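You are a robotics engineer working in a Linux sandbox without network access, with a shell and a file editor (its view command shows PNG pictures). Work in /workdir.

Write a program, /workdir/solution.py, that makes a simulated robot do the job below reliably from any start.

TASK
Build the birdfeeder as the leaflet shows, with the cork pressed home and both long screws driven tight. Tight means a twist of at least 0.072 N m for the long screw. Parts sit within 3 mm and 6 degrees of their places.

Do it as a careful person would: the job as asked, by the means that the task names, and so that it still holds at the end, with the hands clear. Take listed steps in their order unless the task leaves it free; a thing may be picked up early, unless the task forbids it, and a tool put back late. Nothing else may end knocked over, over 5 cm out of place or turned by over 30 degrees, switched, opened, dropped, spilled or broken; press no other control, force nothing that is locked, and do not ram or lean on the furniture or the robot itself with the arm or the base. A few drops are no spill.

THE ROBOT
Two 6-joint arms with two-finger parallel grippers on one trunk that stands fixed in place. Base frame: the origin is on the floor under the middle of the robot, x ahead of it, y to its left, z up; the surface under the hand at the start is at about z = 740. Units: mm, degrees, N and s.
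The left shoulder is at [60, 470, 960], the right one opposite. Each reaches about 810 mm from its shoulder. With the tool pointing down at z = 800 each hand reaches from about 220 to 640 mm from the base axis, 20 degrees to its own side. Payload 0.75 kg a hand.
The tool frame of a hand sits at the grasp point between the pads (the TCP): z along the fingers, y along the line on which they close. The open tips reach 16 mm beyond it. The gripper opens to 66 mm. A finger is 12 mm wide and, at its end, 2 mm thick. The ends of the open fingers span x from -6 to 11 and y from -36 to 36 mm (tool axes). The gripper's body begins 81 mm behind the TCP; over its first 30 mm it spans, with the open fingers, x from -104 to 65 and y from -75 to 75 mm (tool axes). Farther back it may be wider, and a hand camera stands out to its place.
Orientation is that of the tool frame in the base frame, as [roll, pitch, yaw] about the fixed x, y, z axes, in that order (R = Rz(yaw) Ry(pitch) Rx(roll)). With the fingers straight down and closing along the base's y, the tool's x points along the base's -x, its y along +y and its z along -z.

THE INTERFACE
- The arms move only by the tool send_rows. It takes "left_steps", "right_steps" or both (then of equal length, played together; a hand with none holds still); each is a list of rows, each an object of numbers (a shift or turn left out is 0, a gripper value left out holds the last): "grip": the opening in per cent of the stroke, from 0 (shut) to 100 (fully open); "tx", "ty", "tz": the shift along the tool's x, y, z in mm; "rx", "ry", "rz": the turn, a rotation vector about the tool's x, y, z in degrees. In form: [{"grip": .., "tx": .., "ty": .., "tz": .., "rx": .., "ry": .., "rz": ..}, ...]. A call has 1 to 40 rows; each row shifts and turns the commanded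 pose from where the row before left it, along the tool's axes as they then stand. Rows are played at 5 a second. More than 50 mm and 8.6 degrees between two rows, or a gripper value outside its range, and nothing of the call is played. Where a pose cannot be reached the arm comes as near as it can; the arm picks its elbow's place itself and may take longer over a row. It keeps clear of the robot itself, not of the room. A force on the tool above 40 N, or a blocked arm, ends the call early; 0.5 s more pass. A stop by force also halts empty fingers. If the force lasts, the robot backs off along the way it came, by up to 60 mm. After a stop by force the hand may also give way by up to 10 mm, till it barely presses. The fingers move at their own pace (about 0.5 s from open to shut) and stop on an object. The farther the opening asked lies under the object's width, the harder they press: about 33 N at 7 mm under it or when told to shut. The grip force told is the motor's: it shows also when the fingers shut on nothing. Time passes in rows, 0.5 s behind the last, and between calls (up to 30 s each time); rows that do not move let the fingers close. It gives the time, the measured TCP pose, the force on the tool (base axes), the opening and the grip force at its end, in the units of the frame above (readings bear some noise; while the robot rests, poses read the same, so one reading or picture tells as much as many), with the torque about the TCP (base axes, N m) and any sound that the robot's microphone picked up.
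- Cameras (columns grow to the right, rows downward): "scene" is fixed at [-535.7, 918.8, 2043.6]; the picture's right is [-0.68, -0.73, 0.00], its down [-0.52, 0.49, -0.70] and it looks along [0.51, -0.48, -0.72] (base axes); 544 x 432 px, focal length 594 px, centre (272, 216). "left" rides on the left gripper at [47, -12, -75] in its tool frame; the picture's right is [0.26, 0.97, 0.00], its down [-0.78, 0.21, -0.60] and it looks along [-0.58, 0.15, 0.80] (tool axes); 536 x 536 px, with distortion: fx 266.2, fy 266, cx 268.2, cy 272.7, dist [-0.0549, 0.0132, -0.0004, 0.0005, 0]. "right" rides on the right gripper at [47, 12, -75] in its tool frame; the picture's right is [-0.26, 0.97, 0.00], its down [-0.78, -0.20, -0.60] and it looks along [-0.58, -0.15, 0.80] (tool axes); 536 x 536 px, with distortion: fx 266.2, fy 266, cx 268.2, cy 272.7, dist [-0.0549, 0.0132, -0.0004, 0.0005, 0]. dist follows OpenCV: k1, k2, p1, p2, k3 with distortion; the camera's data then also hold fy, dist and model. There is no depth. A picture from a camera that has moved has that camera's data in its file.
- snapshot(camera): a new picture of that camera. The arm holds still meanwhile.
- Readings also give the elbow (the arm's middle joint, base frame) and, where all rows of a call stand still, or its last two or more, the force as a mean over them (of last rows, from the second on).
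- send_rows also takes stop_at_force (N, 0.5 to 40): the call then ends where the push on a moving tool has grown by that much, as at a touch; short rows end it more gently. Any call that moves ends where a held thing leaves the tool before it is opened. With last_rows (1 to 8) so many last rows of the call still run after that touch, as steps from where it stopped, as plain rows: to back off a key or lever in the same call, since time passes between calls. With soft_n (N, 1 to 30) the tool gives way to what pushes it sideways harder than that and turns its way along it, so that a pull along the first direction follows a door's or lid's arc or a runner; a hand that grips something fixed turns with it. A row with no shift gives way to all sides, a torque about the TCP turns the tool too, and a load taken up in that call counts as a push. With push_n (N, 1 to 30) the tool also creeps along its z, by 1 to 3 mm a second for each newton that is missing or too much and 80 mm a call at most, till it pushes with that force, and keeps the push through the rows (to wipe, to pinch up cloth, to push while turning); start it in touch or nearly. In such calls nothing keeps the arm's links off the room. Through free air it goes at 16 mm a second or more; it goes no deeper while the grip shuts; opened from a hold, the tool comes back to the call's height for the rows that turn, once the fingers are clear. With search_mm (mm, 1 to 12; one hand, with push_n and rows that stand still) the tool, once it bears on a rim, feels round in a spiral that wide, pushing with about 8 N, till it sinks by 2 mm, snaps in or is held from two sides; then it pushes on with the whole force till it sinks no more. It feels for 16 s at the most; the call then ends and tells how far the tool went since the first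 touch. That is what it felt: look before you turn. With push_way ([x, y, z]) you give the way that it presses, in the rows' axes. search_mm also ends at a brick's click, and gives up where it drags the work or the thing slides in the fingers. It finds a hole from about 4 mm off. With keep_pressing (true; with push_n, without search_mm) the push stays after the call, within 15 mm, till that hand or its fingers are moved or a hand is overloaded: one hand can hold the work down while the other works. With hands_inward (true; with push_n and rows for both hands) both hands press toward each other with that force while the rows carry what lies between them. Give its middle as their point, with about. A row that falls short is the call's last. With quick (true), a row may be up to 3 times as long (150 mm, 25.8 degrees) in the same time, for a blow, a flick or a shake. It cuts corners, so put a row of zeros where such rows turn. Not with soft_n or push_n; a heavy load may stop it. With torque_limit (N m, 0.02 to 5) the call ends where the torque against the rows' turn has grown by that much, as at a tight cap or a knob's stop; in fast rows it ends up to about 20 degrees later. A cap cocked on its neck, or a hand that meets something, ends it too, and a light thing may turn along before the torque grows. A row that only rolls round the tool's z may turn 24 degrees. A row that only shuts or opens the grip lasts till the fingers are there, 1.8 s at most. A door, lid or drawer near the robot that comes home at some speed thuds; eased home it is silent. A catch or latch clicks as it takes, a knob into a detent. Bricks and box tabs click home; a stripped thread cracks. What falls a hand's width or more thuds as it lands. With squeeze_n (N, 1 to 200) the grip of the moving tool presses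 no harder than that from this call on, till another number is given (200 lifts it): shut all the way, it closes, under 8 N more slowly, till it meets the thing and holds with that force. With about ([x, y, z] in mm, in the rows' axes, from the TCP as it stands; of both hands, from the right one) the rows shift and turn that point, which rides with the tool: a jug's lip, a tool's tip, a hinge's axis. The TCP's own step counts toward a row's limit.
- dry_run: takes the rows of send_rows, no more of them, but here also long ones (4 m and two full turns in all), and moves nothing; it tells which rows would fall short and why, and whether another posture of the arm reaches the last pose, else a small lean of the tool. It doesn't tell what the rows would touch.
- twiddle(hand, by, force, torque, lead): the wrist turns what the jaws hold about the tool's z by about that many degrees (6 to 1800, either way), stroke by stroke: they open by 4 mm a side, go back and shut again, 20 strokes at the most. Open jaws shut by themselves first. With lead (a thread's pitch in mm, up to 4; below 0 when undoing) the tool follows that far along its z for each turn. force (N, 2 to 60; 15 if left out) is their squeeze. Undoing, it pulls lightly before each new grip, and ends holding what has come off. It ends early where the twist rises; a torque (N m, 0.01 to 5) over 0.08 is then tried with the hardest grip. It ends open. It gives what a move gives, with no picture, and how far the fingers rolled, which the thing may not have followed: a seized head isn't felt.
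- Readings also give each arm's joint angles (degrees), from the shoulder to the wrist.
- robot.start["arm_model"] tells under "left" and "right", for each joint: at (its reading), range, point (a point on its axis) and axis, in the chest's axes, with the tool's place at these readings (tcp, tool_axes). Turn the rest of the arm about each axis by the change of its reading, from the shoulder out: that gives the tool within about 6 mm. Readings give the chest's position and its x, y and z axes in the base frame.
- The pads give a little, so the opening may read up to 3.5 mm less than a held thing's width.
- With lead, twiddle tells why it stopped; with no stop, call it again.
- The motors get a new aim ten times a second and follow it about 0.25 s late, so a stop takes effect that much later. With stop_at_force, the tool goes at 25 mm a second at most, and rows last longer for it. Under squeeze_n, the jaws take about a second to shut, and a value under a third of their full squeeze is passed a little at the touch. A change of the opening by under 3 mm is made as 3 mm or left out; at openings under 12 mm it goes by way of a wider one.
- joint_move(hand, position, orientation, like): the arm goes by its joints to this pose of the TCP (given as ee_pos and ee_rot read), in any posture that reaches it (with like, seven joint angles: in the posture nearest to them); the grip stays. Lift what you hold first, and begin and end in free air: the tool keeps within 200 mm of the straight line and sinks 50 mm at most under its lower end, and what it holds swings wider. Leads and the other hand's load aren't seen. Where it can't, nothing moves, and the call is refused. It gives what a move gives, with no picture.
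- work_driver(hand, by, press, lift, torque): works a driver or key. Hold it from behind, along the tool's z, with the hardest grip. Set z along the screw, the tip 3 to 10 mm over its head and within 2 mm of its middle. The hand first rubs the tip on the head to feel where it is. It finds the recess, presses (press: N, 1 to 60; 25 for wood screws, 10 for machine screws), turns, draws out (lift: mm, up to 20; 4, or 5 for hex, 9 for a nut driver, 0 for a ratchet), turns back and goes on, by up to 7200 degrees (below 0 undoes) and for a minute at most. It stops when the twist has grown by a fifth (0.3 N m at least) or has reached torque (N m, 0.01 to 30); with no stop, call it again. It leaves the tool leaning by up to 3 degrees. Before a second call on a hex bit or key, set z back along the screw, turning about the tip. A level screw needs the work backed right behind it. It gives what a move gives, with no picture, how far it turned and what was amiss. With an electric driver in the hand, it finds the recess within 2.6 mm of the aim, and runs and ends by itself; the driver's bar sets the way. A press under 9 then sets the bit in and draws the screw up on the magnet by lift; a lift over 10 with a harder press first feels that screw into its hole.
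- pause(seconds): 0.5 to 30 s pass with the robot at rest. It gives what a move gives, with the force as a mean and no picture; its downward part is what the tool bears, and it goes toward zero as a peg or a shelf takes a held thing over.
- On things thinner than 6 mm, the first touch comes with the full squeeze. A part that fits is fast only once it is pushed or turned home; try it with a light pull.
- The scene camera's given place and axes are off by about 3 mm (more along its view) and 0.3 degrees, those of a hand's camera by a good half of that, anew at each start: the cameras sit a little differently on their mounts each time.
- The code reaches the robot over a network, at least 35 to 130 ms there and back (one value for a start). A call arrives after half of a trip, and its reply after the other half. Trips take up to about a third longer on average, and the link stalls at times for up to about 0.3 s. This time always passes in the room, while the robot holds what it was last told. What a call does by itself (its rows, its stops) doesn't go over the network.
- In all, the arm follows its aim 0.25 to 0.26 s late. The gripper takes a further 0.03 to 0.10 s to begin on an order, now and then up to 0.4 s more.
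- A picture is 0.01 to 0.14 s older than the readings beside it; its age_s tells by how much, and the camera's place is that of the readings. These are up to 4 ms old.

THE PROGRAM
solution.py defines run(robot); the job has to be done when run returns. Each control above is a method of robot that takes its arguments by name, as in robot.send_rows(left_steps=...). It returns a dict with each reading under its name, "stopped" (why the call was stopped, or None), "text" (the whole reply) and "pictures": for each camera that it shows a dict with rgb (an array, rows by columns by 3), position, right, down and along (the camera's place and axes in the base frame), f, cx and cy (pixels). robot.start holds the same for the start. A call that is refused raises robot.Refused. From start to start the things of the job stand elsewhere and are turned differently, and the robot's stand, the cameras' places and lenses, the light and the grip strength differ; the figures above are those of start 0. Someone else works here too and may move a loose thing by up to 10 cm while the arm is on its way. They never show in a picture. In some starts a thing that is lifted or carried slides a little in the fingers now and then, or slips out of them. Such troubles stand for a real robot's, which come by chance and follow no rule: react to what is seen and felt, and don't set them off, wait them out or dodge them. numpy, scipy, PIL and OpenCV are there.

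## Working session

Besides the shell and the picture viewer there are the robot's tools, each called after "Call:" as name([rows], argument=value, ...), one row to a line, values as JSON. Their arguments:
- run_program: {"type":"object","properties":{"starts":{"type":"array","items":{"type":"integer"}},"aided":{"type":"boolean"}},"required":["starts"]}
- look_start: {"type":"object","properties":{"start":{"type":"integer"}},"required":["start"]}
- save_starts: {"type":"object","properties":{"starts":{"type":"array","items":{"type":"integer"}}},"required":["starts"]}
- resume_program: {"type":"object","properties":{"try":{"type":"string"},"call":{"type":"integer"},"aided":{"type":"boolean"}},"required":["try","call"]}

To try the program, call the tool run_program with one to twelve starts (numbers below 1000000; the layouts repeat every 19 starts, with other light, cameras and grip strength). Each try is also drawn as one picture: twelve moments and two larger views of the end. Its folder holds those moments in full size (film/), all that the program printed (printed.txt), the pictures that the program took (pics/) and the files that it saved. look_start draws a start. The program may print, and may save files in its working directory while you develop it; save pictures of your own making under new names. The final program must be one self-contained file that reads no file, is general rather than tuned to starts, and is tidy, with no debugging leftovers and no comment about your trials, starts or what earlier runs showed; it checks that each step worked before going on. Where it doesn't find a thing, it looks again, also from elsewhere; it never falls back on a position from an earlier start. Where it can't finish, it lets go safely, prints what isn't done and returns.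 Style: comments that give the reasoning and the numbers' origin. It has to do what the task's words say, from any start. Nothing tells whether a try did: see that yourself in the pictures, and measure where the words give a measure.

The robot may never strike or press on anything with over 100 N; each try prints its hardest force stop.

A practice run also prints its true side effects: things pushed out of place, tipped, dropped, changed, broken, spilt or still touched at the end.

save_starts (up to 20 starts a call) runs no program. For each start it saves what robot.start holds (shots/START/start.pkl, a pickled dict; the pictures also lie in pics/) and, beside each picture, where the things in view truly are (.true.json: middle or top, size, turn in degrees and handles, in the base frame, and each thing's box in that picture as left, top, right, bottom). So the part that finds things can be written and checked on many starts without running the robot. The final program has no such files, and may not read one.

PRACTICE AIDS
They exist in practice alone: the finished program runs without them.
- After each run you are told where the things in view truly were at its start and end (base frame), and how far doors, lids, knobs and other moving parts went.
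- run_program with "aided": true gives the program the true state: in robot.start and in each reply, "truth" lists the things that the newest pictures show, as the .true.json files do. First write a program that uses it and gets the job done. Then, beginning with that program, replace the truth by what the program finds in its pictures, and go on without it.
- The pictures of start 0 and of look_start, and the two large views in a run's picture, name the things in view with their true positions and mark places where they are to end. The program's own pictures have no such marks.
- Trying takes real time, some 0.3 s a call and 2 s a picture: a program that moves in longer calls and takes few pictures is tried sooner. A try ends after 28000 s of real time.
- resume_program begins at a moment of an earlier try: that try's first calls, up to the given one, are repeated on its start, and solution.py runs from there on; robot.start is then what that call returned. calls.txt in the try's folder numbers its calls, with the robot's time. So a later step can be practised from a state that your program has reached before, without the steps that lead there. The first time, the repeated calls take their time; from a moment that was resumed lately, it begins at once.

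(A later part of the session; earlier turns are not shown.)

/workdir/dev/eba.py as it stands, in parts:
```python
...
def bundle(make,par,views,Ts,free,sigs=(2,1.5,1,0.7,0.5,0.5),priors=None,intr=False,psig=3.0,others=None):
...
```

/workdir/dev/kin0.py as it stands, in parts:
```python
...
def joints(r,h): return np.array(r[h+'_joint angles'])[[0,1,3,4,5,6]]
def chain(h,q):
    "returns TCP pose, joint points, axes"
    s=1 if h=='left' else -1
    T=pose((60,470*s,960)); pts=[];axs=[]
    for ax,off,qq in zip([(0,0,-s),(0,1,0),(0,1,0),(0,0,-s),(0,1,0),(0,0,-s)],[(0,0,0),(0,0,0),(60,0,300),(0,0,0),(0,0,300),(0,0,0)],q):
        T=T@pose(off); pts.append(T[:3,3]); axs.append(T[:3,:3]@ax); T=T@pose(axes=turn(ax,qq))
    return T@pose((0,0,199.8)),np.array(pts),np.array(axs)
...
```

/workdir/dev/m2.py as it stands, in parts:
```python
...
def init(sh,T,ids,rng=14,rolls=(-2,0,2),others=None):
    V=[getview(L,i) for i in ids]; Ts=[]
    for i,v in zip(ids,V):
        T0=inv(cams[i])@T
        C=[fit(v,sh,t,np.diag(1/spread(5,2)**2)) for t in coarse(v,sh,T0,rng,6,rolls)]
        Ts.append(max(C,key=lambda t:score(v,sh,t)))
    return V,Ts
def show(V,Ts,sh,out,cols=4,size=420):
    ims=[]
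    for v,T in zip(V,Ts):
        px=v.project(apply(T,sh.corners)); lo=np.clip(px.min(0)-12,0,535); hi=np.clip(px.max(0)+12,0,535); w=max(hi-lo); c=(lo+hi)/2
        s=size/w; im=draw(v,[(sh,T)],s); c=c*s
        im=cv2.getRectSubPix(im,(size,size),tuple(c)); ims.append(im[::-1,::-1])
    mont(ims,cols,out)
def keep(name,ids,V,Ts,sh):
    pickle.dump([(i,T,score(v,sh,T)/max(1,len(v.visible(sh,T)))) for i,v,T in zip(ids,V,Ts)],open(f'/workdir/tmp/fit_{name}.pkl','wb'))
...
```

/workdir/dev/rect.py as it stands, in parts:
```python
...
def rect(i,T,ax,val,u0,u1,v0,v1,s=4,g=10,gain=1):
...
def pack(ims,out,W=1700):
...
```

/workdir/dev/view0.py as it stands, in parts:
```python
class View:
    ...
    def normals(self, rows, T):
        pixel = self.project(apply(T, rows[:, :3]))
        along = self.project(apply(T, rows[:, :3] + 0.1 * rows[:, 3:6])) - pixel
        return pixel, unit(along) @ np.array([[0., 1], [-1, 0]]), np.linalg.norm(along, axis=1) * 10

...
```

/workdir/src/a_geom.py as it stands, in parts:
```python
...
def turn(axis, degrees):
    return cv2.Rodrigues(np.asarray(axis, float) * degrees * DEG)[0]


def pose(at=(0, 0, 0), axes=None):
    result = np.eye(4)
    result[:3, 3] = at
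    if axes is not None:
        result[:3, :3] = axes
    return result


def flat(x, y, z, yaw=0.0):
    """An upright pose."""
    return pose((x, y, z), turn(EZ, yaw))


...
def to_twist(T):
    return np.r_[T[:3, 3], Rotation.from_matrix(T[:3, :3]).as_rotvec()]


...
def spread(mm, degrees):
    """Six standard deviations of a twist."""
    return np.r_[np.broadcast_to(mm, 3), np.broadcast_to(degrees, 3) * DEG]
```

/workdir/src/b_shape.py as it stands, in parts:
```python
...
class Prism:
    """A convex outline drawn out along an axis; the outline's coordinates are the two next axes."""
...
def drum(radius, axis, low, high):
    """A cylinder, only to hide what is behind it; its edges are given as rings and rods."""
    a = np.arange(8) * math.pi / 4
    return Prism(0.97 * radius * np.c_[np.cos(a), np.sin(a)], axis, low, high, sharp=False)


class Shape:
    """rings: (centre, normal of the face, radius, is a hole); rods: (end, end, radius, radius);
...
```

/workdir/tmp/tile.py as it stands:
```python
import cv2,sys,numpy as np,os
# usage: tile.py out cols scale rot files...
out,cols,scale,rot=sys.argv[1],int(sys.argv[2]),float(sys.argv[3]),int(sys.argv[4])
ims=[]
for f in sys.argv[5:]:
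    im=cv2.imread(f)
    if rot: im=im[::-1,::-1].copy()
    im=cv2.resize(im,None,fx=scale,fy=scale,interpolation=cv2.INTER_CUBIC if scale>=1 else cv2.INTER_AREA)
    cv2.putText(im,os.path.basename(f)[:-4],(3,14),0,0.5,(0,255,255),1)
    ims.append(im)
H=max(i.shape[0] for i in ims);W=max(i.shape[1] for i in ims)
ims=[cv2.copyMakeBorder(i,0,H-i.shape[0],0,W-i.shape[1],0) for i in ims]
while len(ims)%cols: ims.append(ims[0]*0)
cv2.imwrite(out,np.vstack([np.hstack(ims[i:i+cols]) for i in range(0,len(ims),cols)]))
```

View /workdir/tmp/a.png

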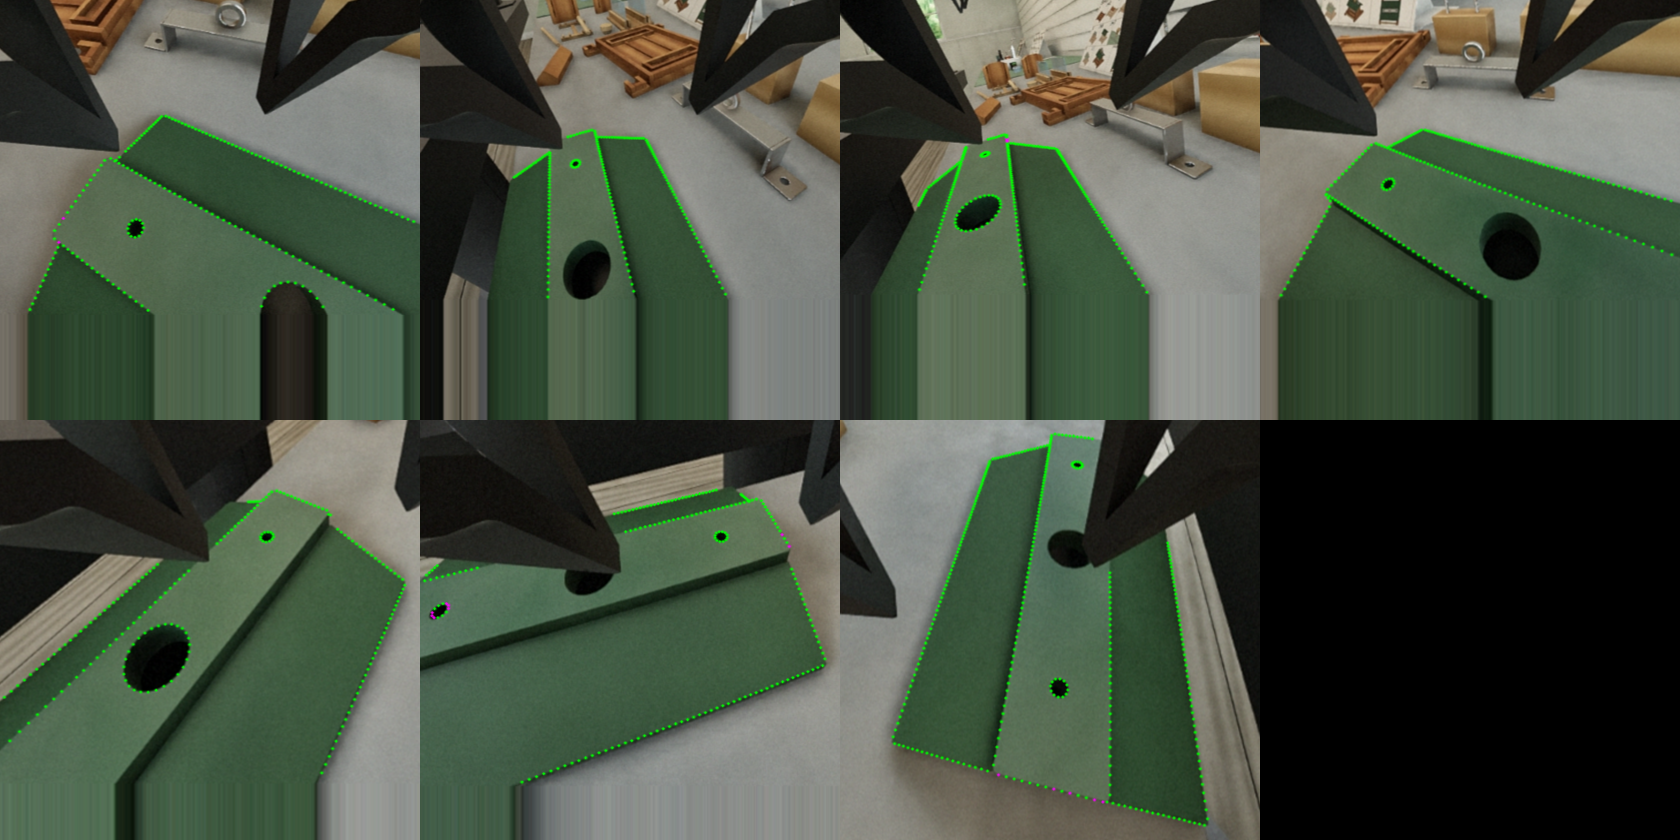

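View /workdir/tmp/b.png

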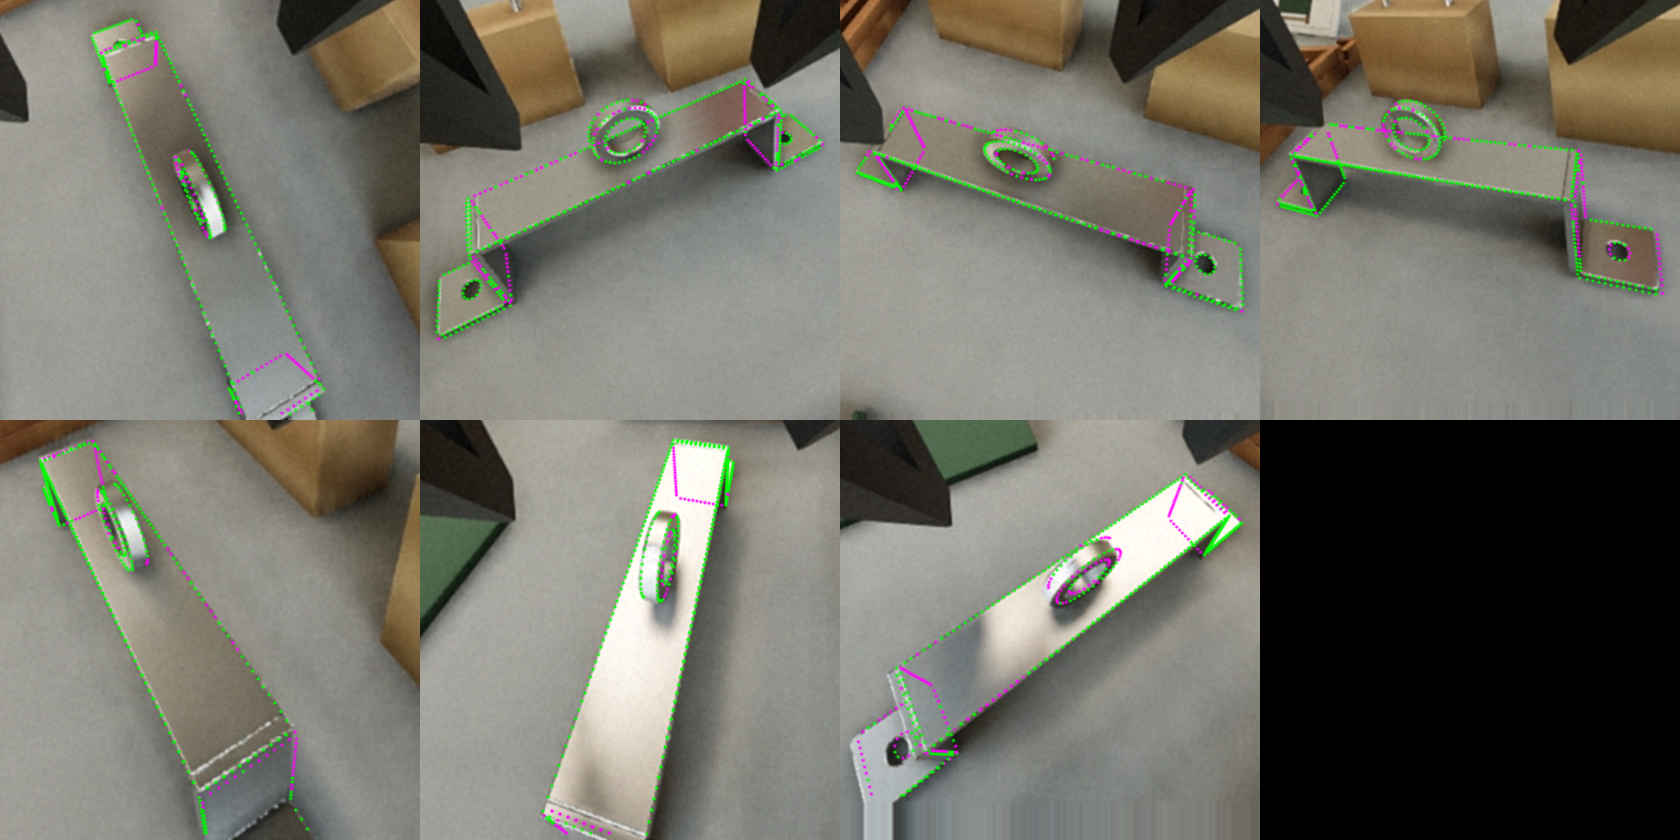

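```bash
cd /workdir && python tmp/tile.py tmp/a.png 4 0.8 1 runs/006_start5/p/{067,070,073,076,079,082,085,090,093,096,099,102}.png;  python tmp/tile.py tmp/b.png 4 0.8 1 runs/006_start5/p/{107,110,113,116,121,124,127,133}.png; python - <<'EOF'
import pickle
L=pickle.load(open('/workdir/runs/006_start5/log.pkl','rb'))
for t in L[0][2]['truth']: print(t['name'],t['centre'],t['yaw'],t['tilt'])
EOF
```

```text
feeder base [443.0, 48.0, 754.0] -79.0 0
seed wedge [255.0, 87.0, 756.0] -109.0 0
feeder gable [473.0, 521.0, 790.0] -72.0 0
clear pane [460.0, 315.0, 782.0] -90.0 0
feeder perch [244.0, 327.0, 746.0] -78.0 34
feeder gable [309.0, 494.0, 790.0] -82.0 0
clear pane [520.0, 315.0, 782.0] -90.0 0
feeder perch [349.0, 340.0, 756.0] -90.0 9
green feeder roof [305.0, -219.0, 761.0] -92.0 0
feeder hanger [428.0, -191.0, 771.0] -85.0 0
filler cork [403.0, 250.0, 752.0] -101.0 0
long screw [530.0, -110.0, 812.0] -90.0 0
long screw [530.0, -160.0, 812.0] -90.0 0
electric cross screwdriver [529.0, -283.0, 899.0] -90.0 0Traceback (most recent call last):
  File "<stdin>", line 3, in <module>
KeyError: 'yaw'
```

View /workdir/tmp/a.png

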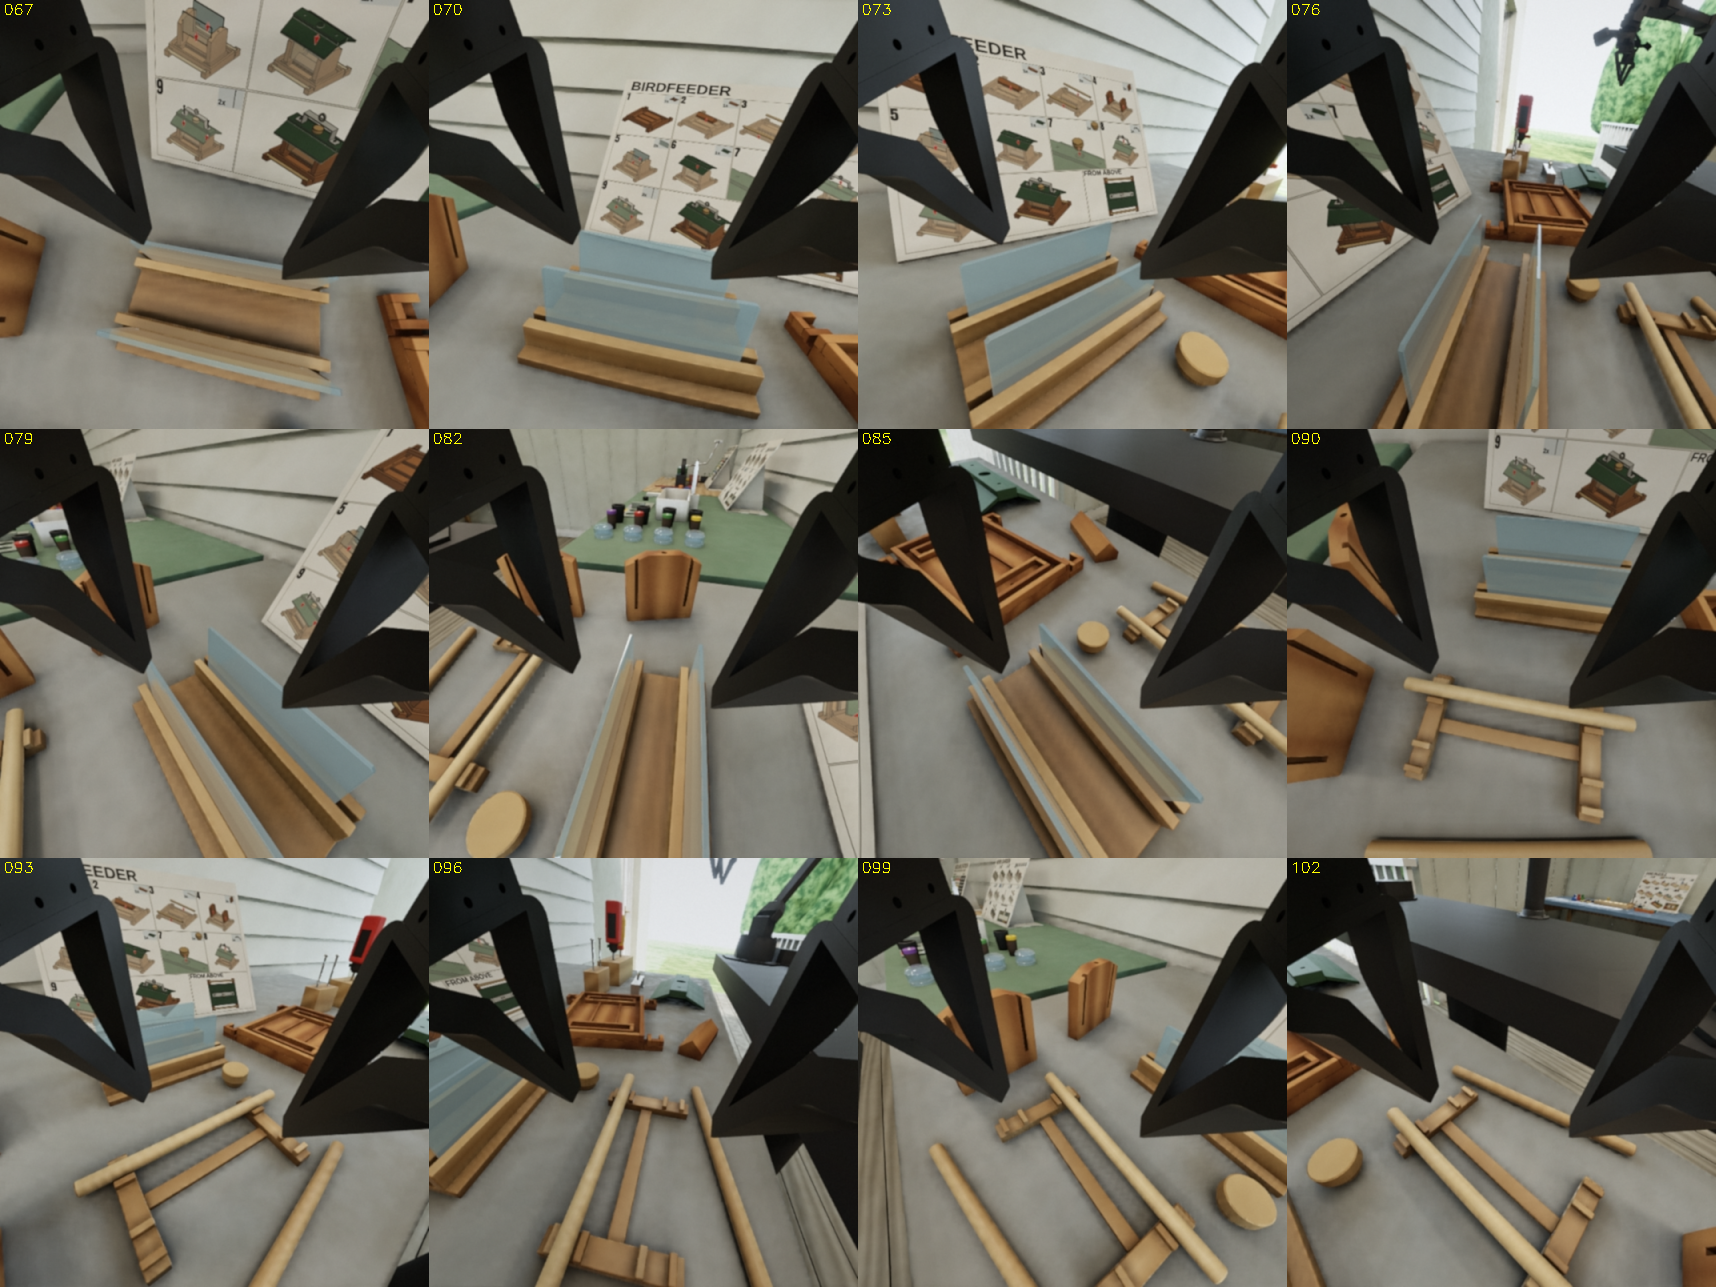

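View /workdir/tmp/b.png

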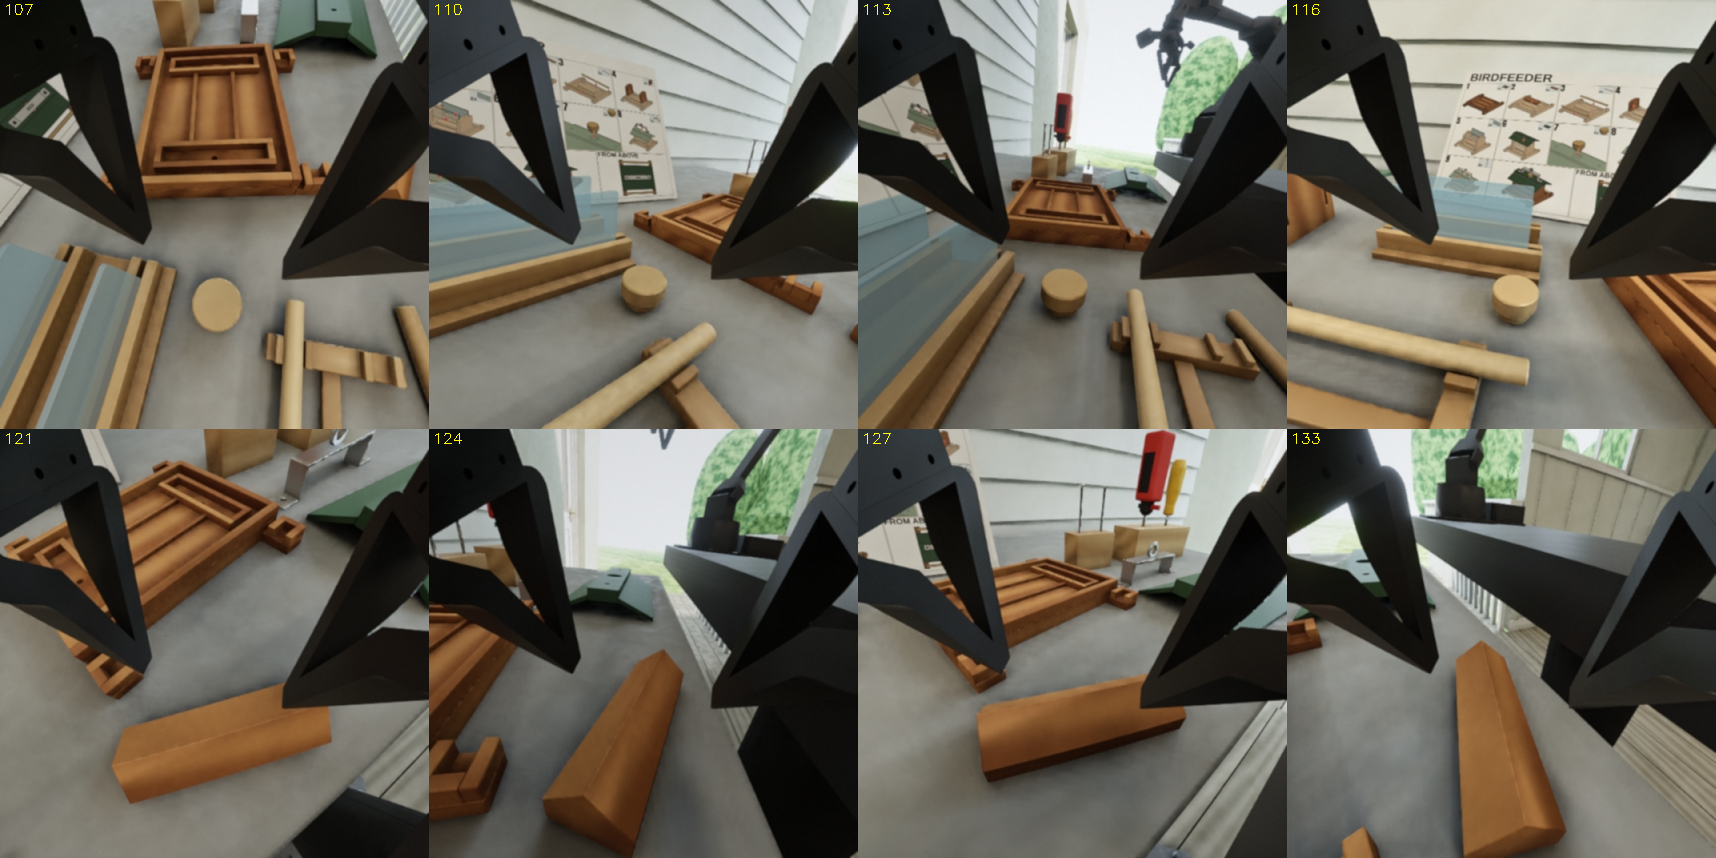

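```bash
cd /workdir && export OMP_NUM_THREADS=1 OPENBLAS_NUM_THREADS=1 && cat >> dev/m2.py <<'EOF'
def mk_wedge(Xe,W,Hs,Ht): return Shape([Prism([(-W,0),(W,0),(W,Hs),(0,Ht),(-W,Hs)],0,-Xe,Xe)],step=2)
def mk_cork(R,Ht,Hc,R1,R0):
    return Shape([drum(R,2,Hc,Ht),drum(R0,2,0,Hc)],[(np.array([0,0,Ht]),EZ,R,False),(np.array([0,0,Hc]),-EZ,R,False),(np.array([0,0,0.]),-EZ,R0,False)],[((0,0,Hc),(0,0,Ht),R,R),((0,0,0),(0,0,Hc),R0,R1)],step=1.5)
def mk_prack(Xe,Yb,Hb,Hr,Ri,Ro,Px,Ph,Pw):
    P=[box(-Xe,Xe,-Yb,Yb,0,Hb)]
    for c in(-30,30):
        P+=[box(-Xe,Xe,c+s*Ri,c+s*Ro,Hb,Hr) for s in(-1,1)]+[box(-Px,Px,c-Pw,c+Pw,Hb,Ph)]
    return Shape(P,step=3)
def mk_hrack(X0,X1,Ye,Hb,Sw,Sh,Ci,Co,Hc,C):
    P=[box(-X0,X0,-Sw,Sw,0,Sh)]
    for s in(-1,1):
        P+=[box(s*X0,s*X1,-Ye,Ye,0,Hb)]+[box(s*X0,s*X1,c+t*Ci,c+t*Co,Hb,Hc) for c in(-C,C) for t in(-1,1)]
    P+=[drum(6,0,-102,102)]; P[-1].corners=P[-1].corners+[0,29,16]; P[-1].offsets=(P[-1].normals@P[-1].corners.T).max(1)
    return Shape(P,[(np.array([s*102,29,16.]),s*EX,6,False) for s in(-1,1)],[((-102,29,16),(102,29,16),6,6)],step=2)
def tight(ids,T,xy=10,yaw=3): return [(inv(cams[i])@T,np.diag(1/spread((xy,xy,.3),(.2,.2,yaw))**2)) for i in ids]
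def report(name,mk,par,Ts,V,ids,T,out):
    show(V,Ts,mk(**par),out,size=340,cols=5); keep(name,ids,V,Ts,mk(**par))
    for i,t in zip(ids,Ts): print(i,to_twist(inv(T)@cams[i]@t)/[1,1,1,DEG,DEG,DEG])
EOF
cat > tmp/t.py <<'EOF'
exec(open('/workdir/dev/m2.py').read())
S=(3,3,2,2,1.5,1,.7,.5,.5)
par=dict(Xe=59,W=20,Hs=14,Ht=32); ids=[121,124,127,130,133]
V,Ts=init(mk_wedge(**par),TW,ids,20)
par,Ts=bundle(mk_wedge,par,V,Ts,['Hs','W','Ht'],sigs=S,priors=tight(ids,TW)); report('wedge',mk_wedge,par,Ts,V,ids,TW,'tmp/1.png')
par=dict(R=17,Ht=24,Hc=15,R1=14,R0=13); ids=[107,110,113,116,73]
V,Ts=init(mk_cork(**par),TC,ids,20)
par,Ts=bundle(mk_cork,par,V,Ts,['Hc','R1','R0','Ht'],sigs=S,priors=tight(ids,TC)); report('cork',mk_cork,par,Ts,V,ids,TC,'tmp/2.png')
par=dict(Xe=80,Yb=52,Hb=8,Hr=26,Ri=2,Ro=10,Px=71.5,Ph=76,Pw=1.5); ids=[67,70,73,76,79,82,85,90,107,110]; T=flat(490,315,740,-90)
V,Ts=init(mk_prack(**par),T,ids,10)
Ts=[inv(cams[i])@flat(492,318.4,740,-90) for i in ids]
par,Ts=bundle(mk_prack,par,V,Ts,list(par),sigs=(4,4,4)+S,priors=tight(ids,flat(492,318.4,740,-90),1,.3)); report('prack',mk_prack,par,Ts,V,ids,T,'tmp/3.png')
par=dict(X0=62,X1=78,Ye=45,Hb=10,Sw=8,Sh=5,Ci=6.5,Co=11,Hc=18,C=29); ids=[90,93,96,99,102]; T=flat(320,340,740,-90)
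V,Ts=init(mk_hrack(**par),T,ids,10)
Ts=[inv(cams[i])@flat(321.5,343,740,-90) for i in ids]
par,Ts=bundle(mk_hrack,par,V,Ts,list(par),sigs=(4,4,4)+S,priors=tight(ids,flat(321.5,343,740,-90),1,.3)); report('hrack',mk_hrack,par,Ts,V,ids,T,'tmp/4.png')
cv2.imwrite('tmp/a.png',np.vstack([cv2.imread(f'tmp/{k}.png') for k in(1,2,3,4)]))
EOF
python tmp/t.py
```

```text
wrms 0.17768076761186968 n 1216 meanw 0.4953749828786358 [266.2 266. ] [268.2 272.7] -0.0549
Hs=12.95(0.10), W=20.31(0.02), Ht=31.56(0.13)
121 [-2.62  1.88  0.4  -0.28 -0.02  0.42]
124 [-1.75  1.85  0.26  0.02 -0.26  0.27]
127 [-5.69  2.88 -0.09  0.69  0.08  0.47]
130 [-1.93  1.63  0.35 -0.06 -0.16  0.42]
133 [-2.05  1.96  0.67  0.22 -0.12  0.34]
wrms 0.19703563298652327 n 701 meanw 0.4949389257255527 [266.2 266. ] [268.2 272.7] -0.0549
Hc=12.02(0.20), R1=16.74(0.10), R0=13.85(0.15), Ht=23.06(0.17)
107 [ 1.59  2.97 -0.04 -0.01  0.   -0.  ]
110 [ 0.59  2.91  0.13 -0.11 -0.15 -0.  ]
113 [ 0.85  3.64 -0.1  -0.18  0.01  0.  ]
116 [ 0.49  1.82  0.1   0.01 -0.21  0.  ]
73 [ 0.45  3.9  -0.15 -0.03 -0.02 -0.  ]
wrms 0.21693554174241966 n 5263 meanw 0.48848722437693537 [266.2 266. ] [268.2 272.7] -0.0549
Xe=84.62(0.05), Yb=49.52(0.03), Hb=7.10(0.05), Hr=27.66(0.06), Ri=2.41(0.02), Ro=10.05(0.01), Px=71.23(0.05), Ph=75.77(0.07), Pw=1.53(0.01)
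67 [-4.68  0.66  0.26 -0.11  0.12  0.28]
70 [-3.81  0.42  0.08  0.05  0.04  0.25]
73 [-4.8   0.1   0.04 -0.09  0.04  0.24]
76 [-4.45  0.55 -0.57 -0.16 -0.18  0.13]
79 [-3.92  0.56  0.27 -0.17  0.15  0.21]
82 [-4.33  0.32  0.09 -0.45  0.05  0.27]
85 [-3.73  1.18  0.19 -0.11  0.01  0.19]
90 [-3.69  0.94  0.35  0.18  0.16  0.14]
107 [-3.41  1.34  0.79 -0.15 -0.12  0.14]
110 [-3.45  0.87  0.13  0.2  -0.08  0.18]
wrms 0.20709083162554756 n 3535 meanw 0.5551756278645319 [266.2 266. ] [268.2 272.7] -0.0549
X0=62.46(0.04), X1=78.16(0.05), Ye=44.98(0.05), Hb=9.36(0.08), Sw=5.73(0.02), Sh=4.66(0.08), Ci=7.20(0.03), Co=11.60(0.03), Hc=15.48(0.08), C=28.16(0.03)
90 [-3.04  0.73 -0.13 -0.05  0.07  0.2 ]
93 [-2.84  0.7  -0.05 -0.18  0.03  0.17]
96 [-2.7   1.01 -0.29 -0.09  0.04  0.18]
99 [-2.75  0.71  0.22  0.04 -0.03  0.16]
102 [-2.54  1.03 -0.21 -0.09  0.05  0.15]
```

View /workdir/tmp/a.png

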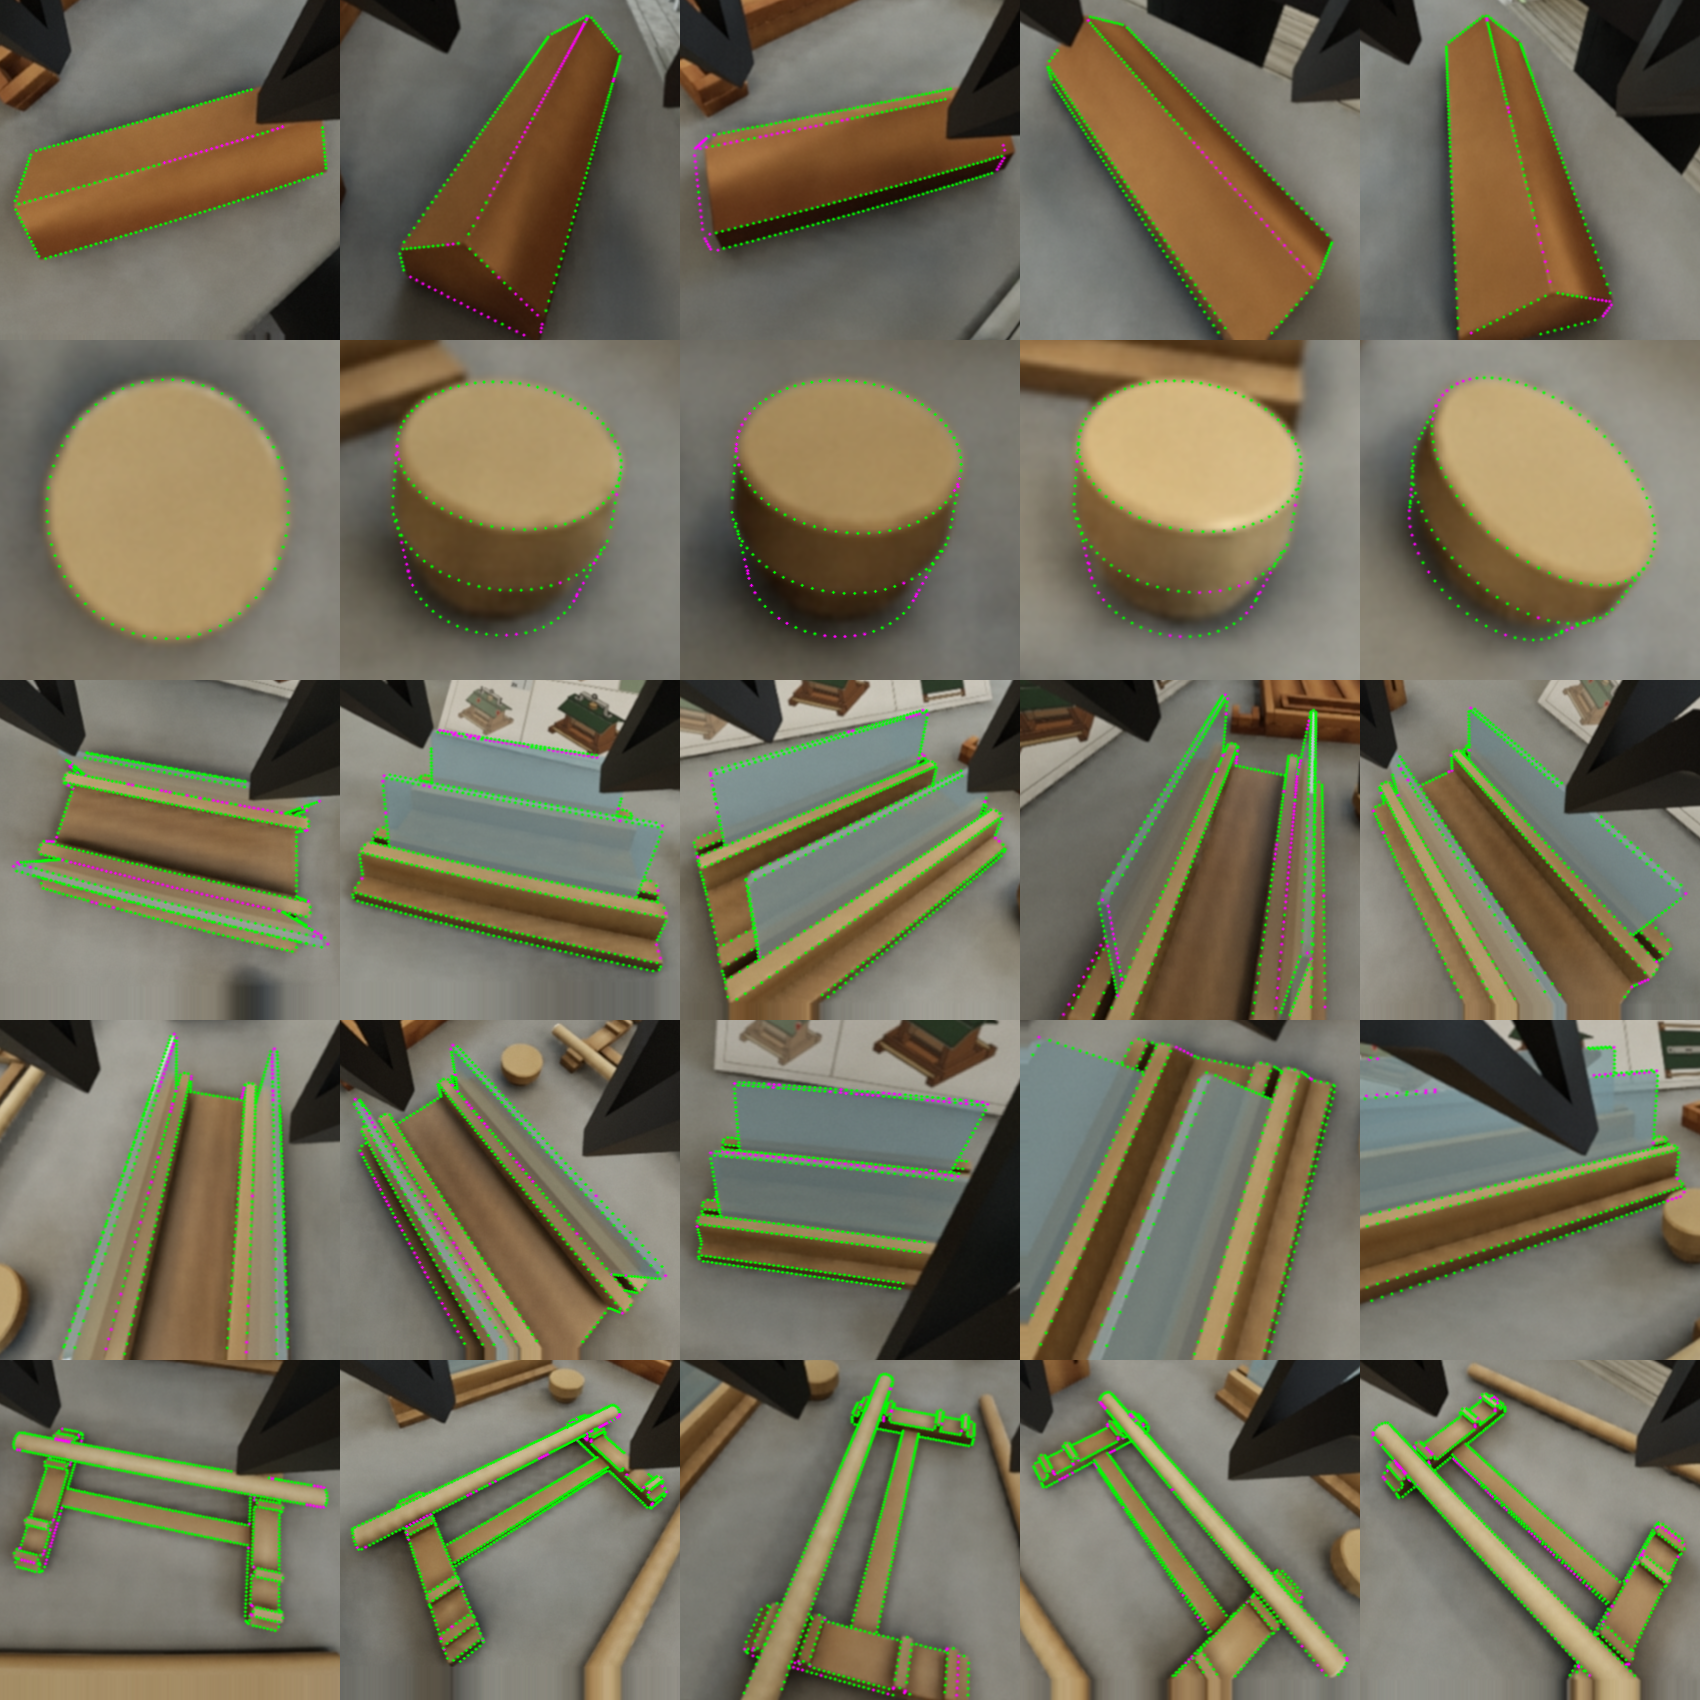

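```bash
cd /workdir && python tmp/tile.py tmp/a.png 4 0.8 1 runs/006_start5/p/{238,241,244,250,253,256,259,262,267,270,273,215}.png;  python tmp/tile.py tmp/b.png 4 0.8 1 runs/006_start5/p/{278,281,284,287,290,292,295,298}.png
```

```text
(no output)
```

View /workdir/tmp/a.png

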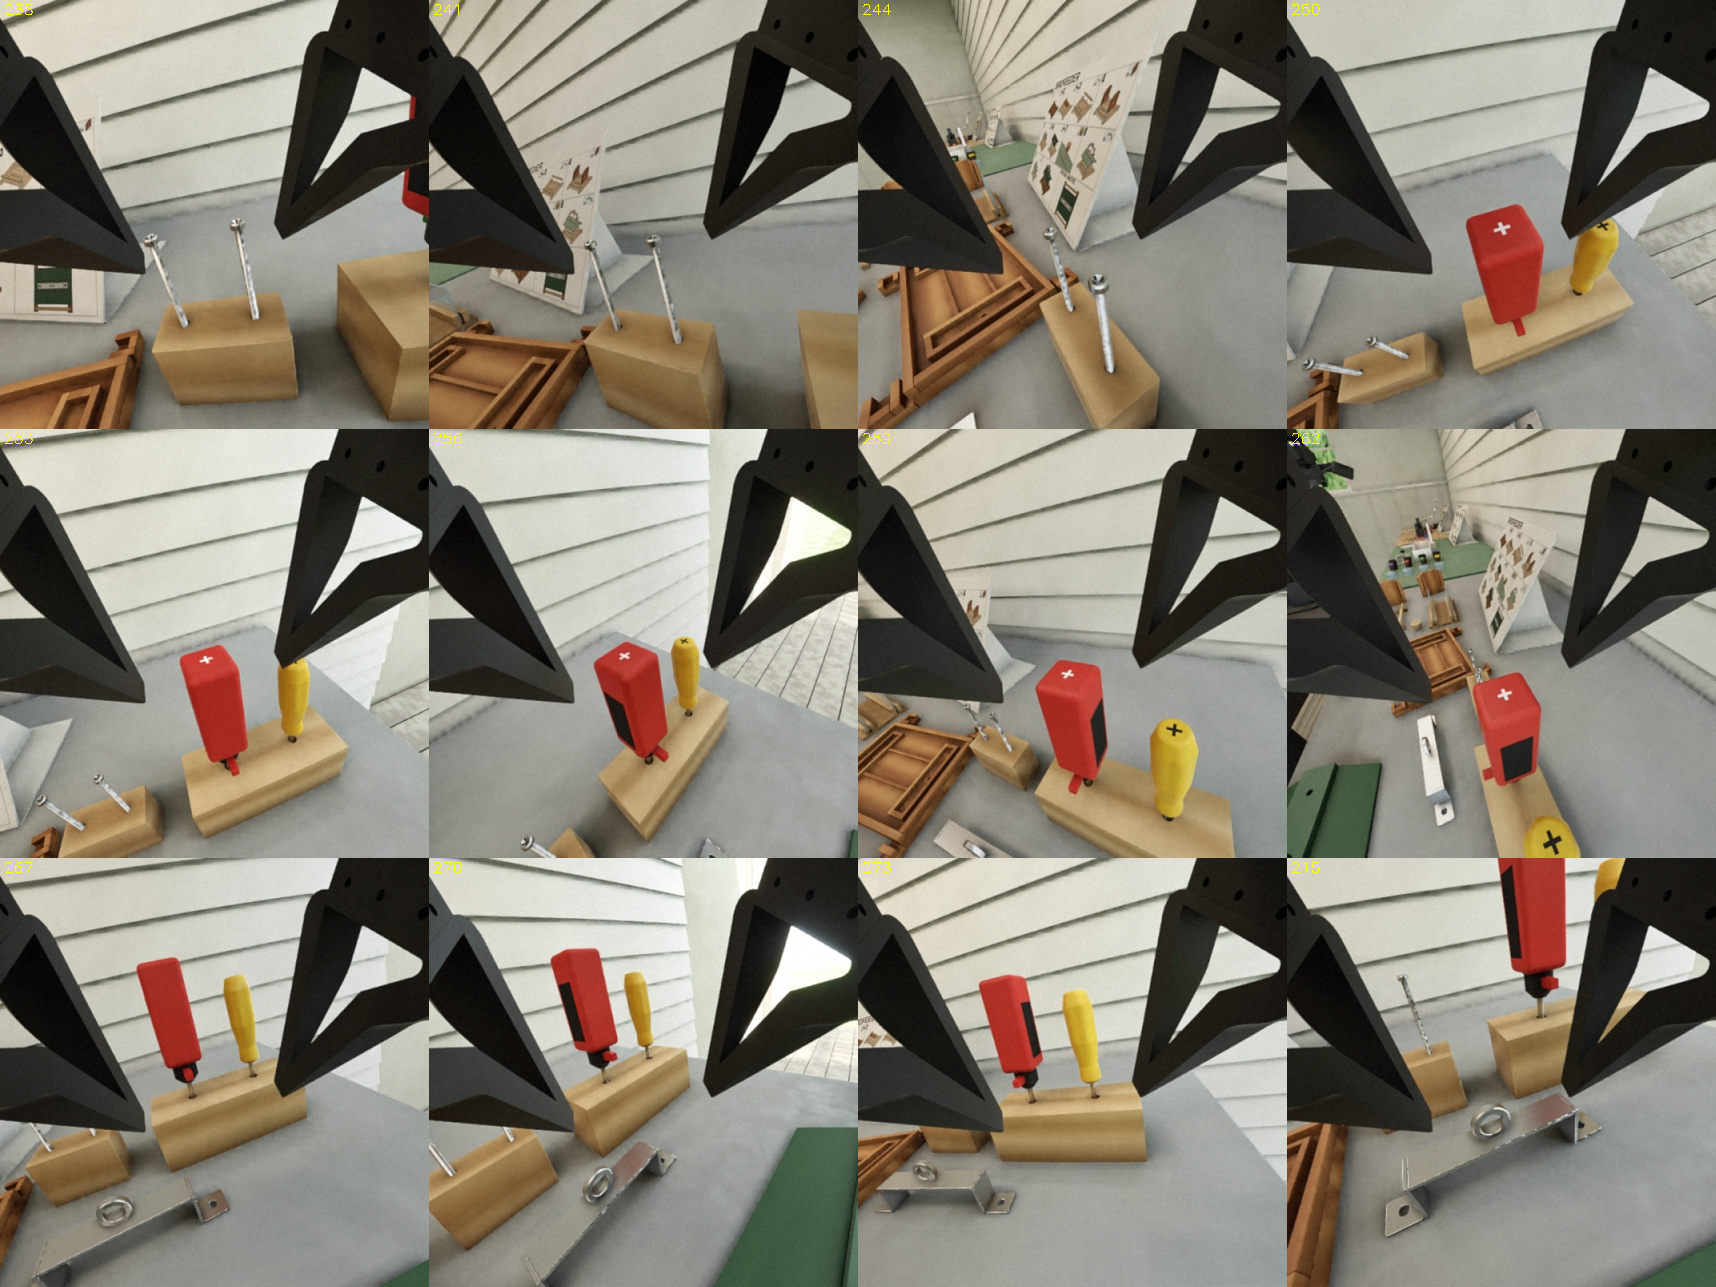

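View /workdir/tmp/b.png

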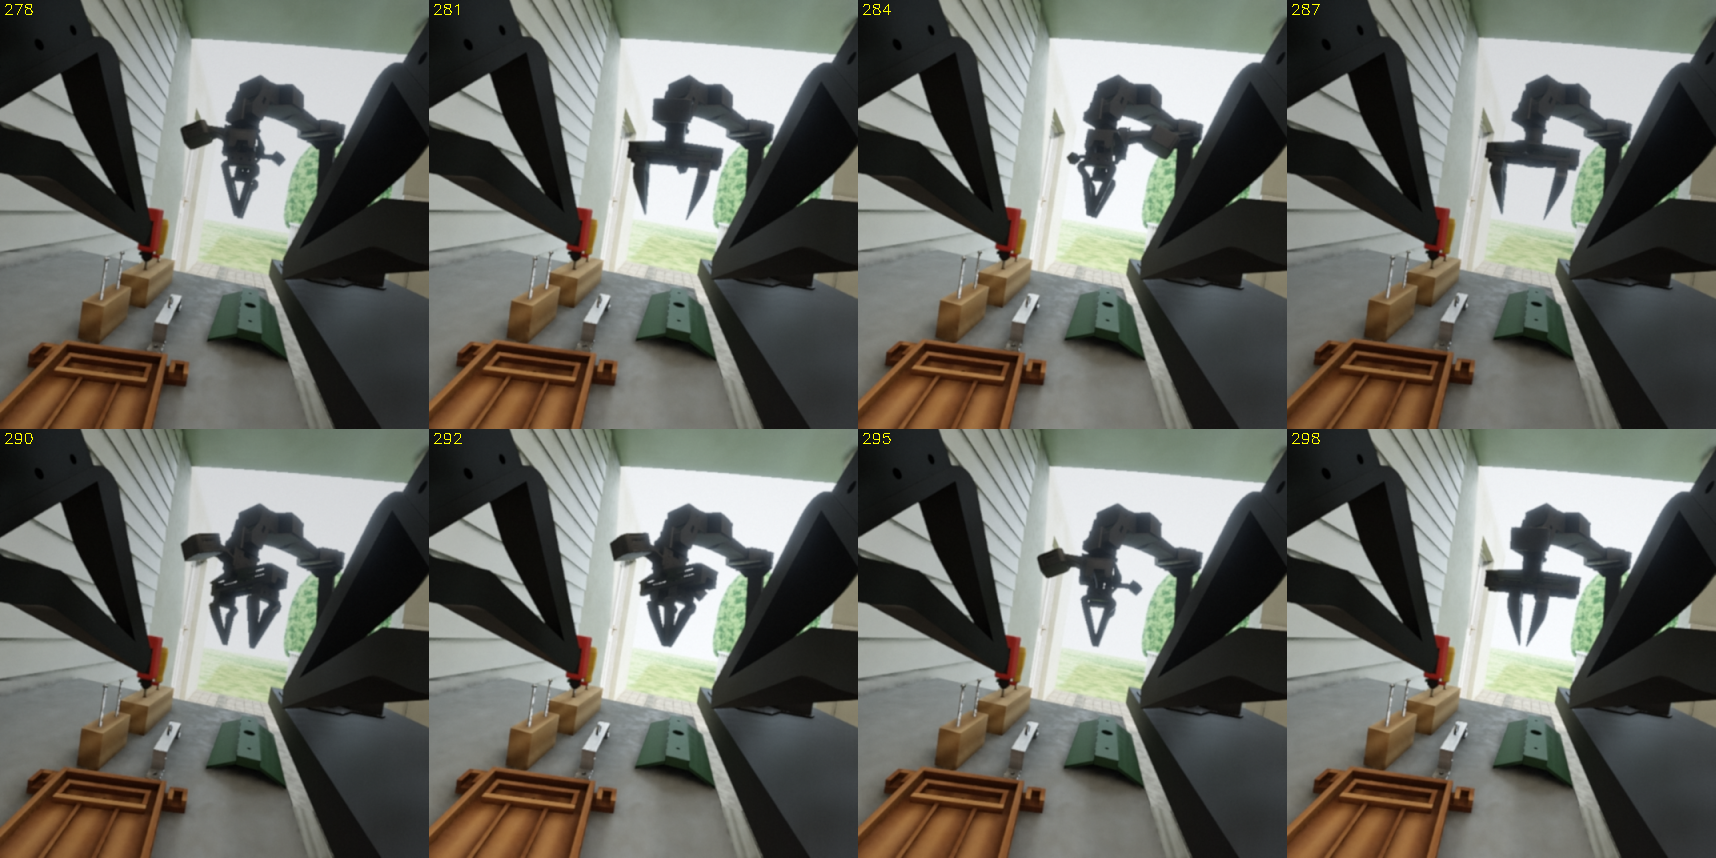

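```bash
cd /workdir && export OMP_NUM_THREADS=1 OPENBLAS_NUM_THREADS=1 && cat > tmp/t.py <<'EOF'
exec(open('/workdir/dev/m2.py').read())
p=CAL['p']
def tool(i):
    r=L[i-1][2]; return chain('right',ik('right',ee(r,'right'),joints(r,'right'))+p[12:18])[0]@pose(axes=turn(EX,180))
ims=[rect(278,tool(278),1,0,-130,100,-30,260,s=2,gain=1.6),rect(284,tool(284),1,0,-130,100,-30,260,s=2,gain=1.6),rect(281,tool(281),0,0,-100,100,-30,260,s=2,gain=1.6),rect(287,tool(287),0,0,-100,100,-30,260,s=2,gain=1.6)]
TD=flat(536,-279.5,740,-90); TS=flat(536,-131.5,740,-90)
ims+=[rect(267,TD,1,0,-60,150,0,240,s=2),rect(215,TD,1,0,-60,50,0,240,s=2),rect(270,TD,0,-21,-60,50,0,240,s=2),rect(250,TD,2,60,-60,150,-50,50,s=2),rect(238,TS,1,0,-60,60,0,150,s=3),rect(235,TS,2,60,-60,60,-40,40,s=3)]
pack(ims,'tmp/a.png',1800)
EOF
python tmp/t.py
```

```text
(no output)
```

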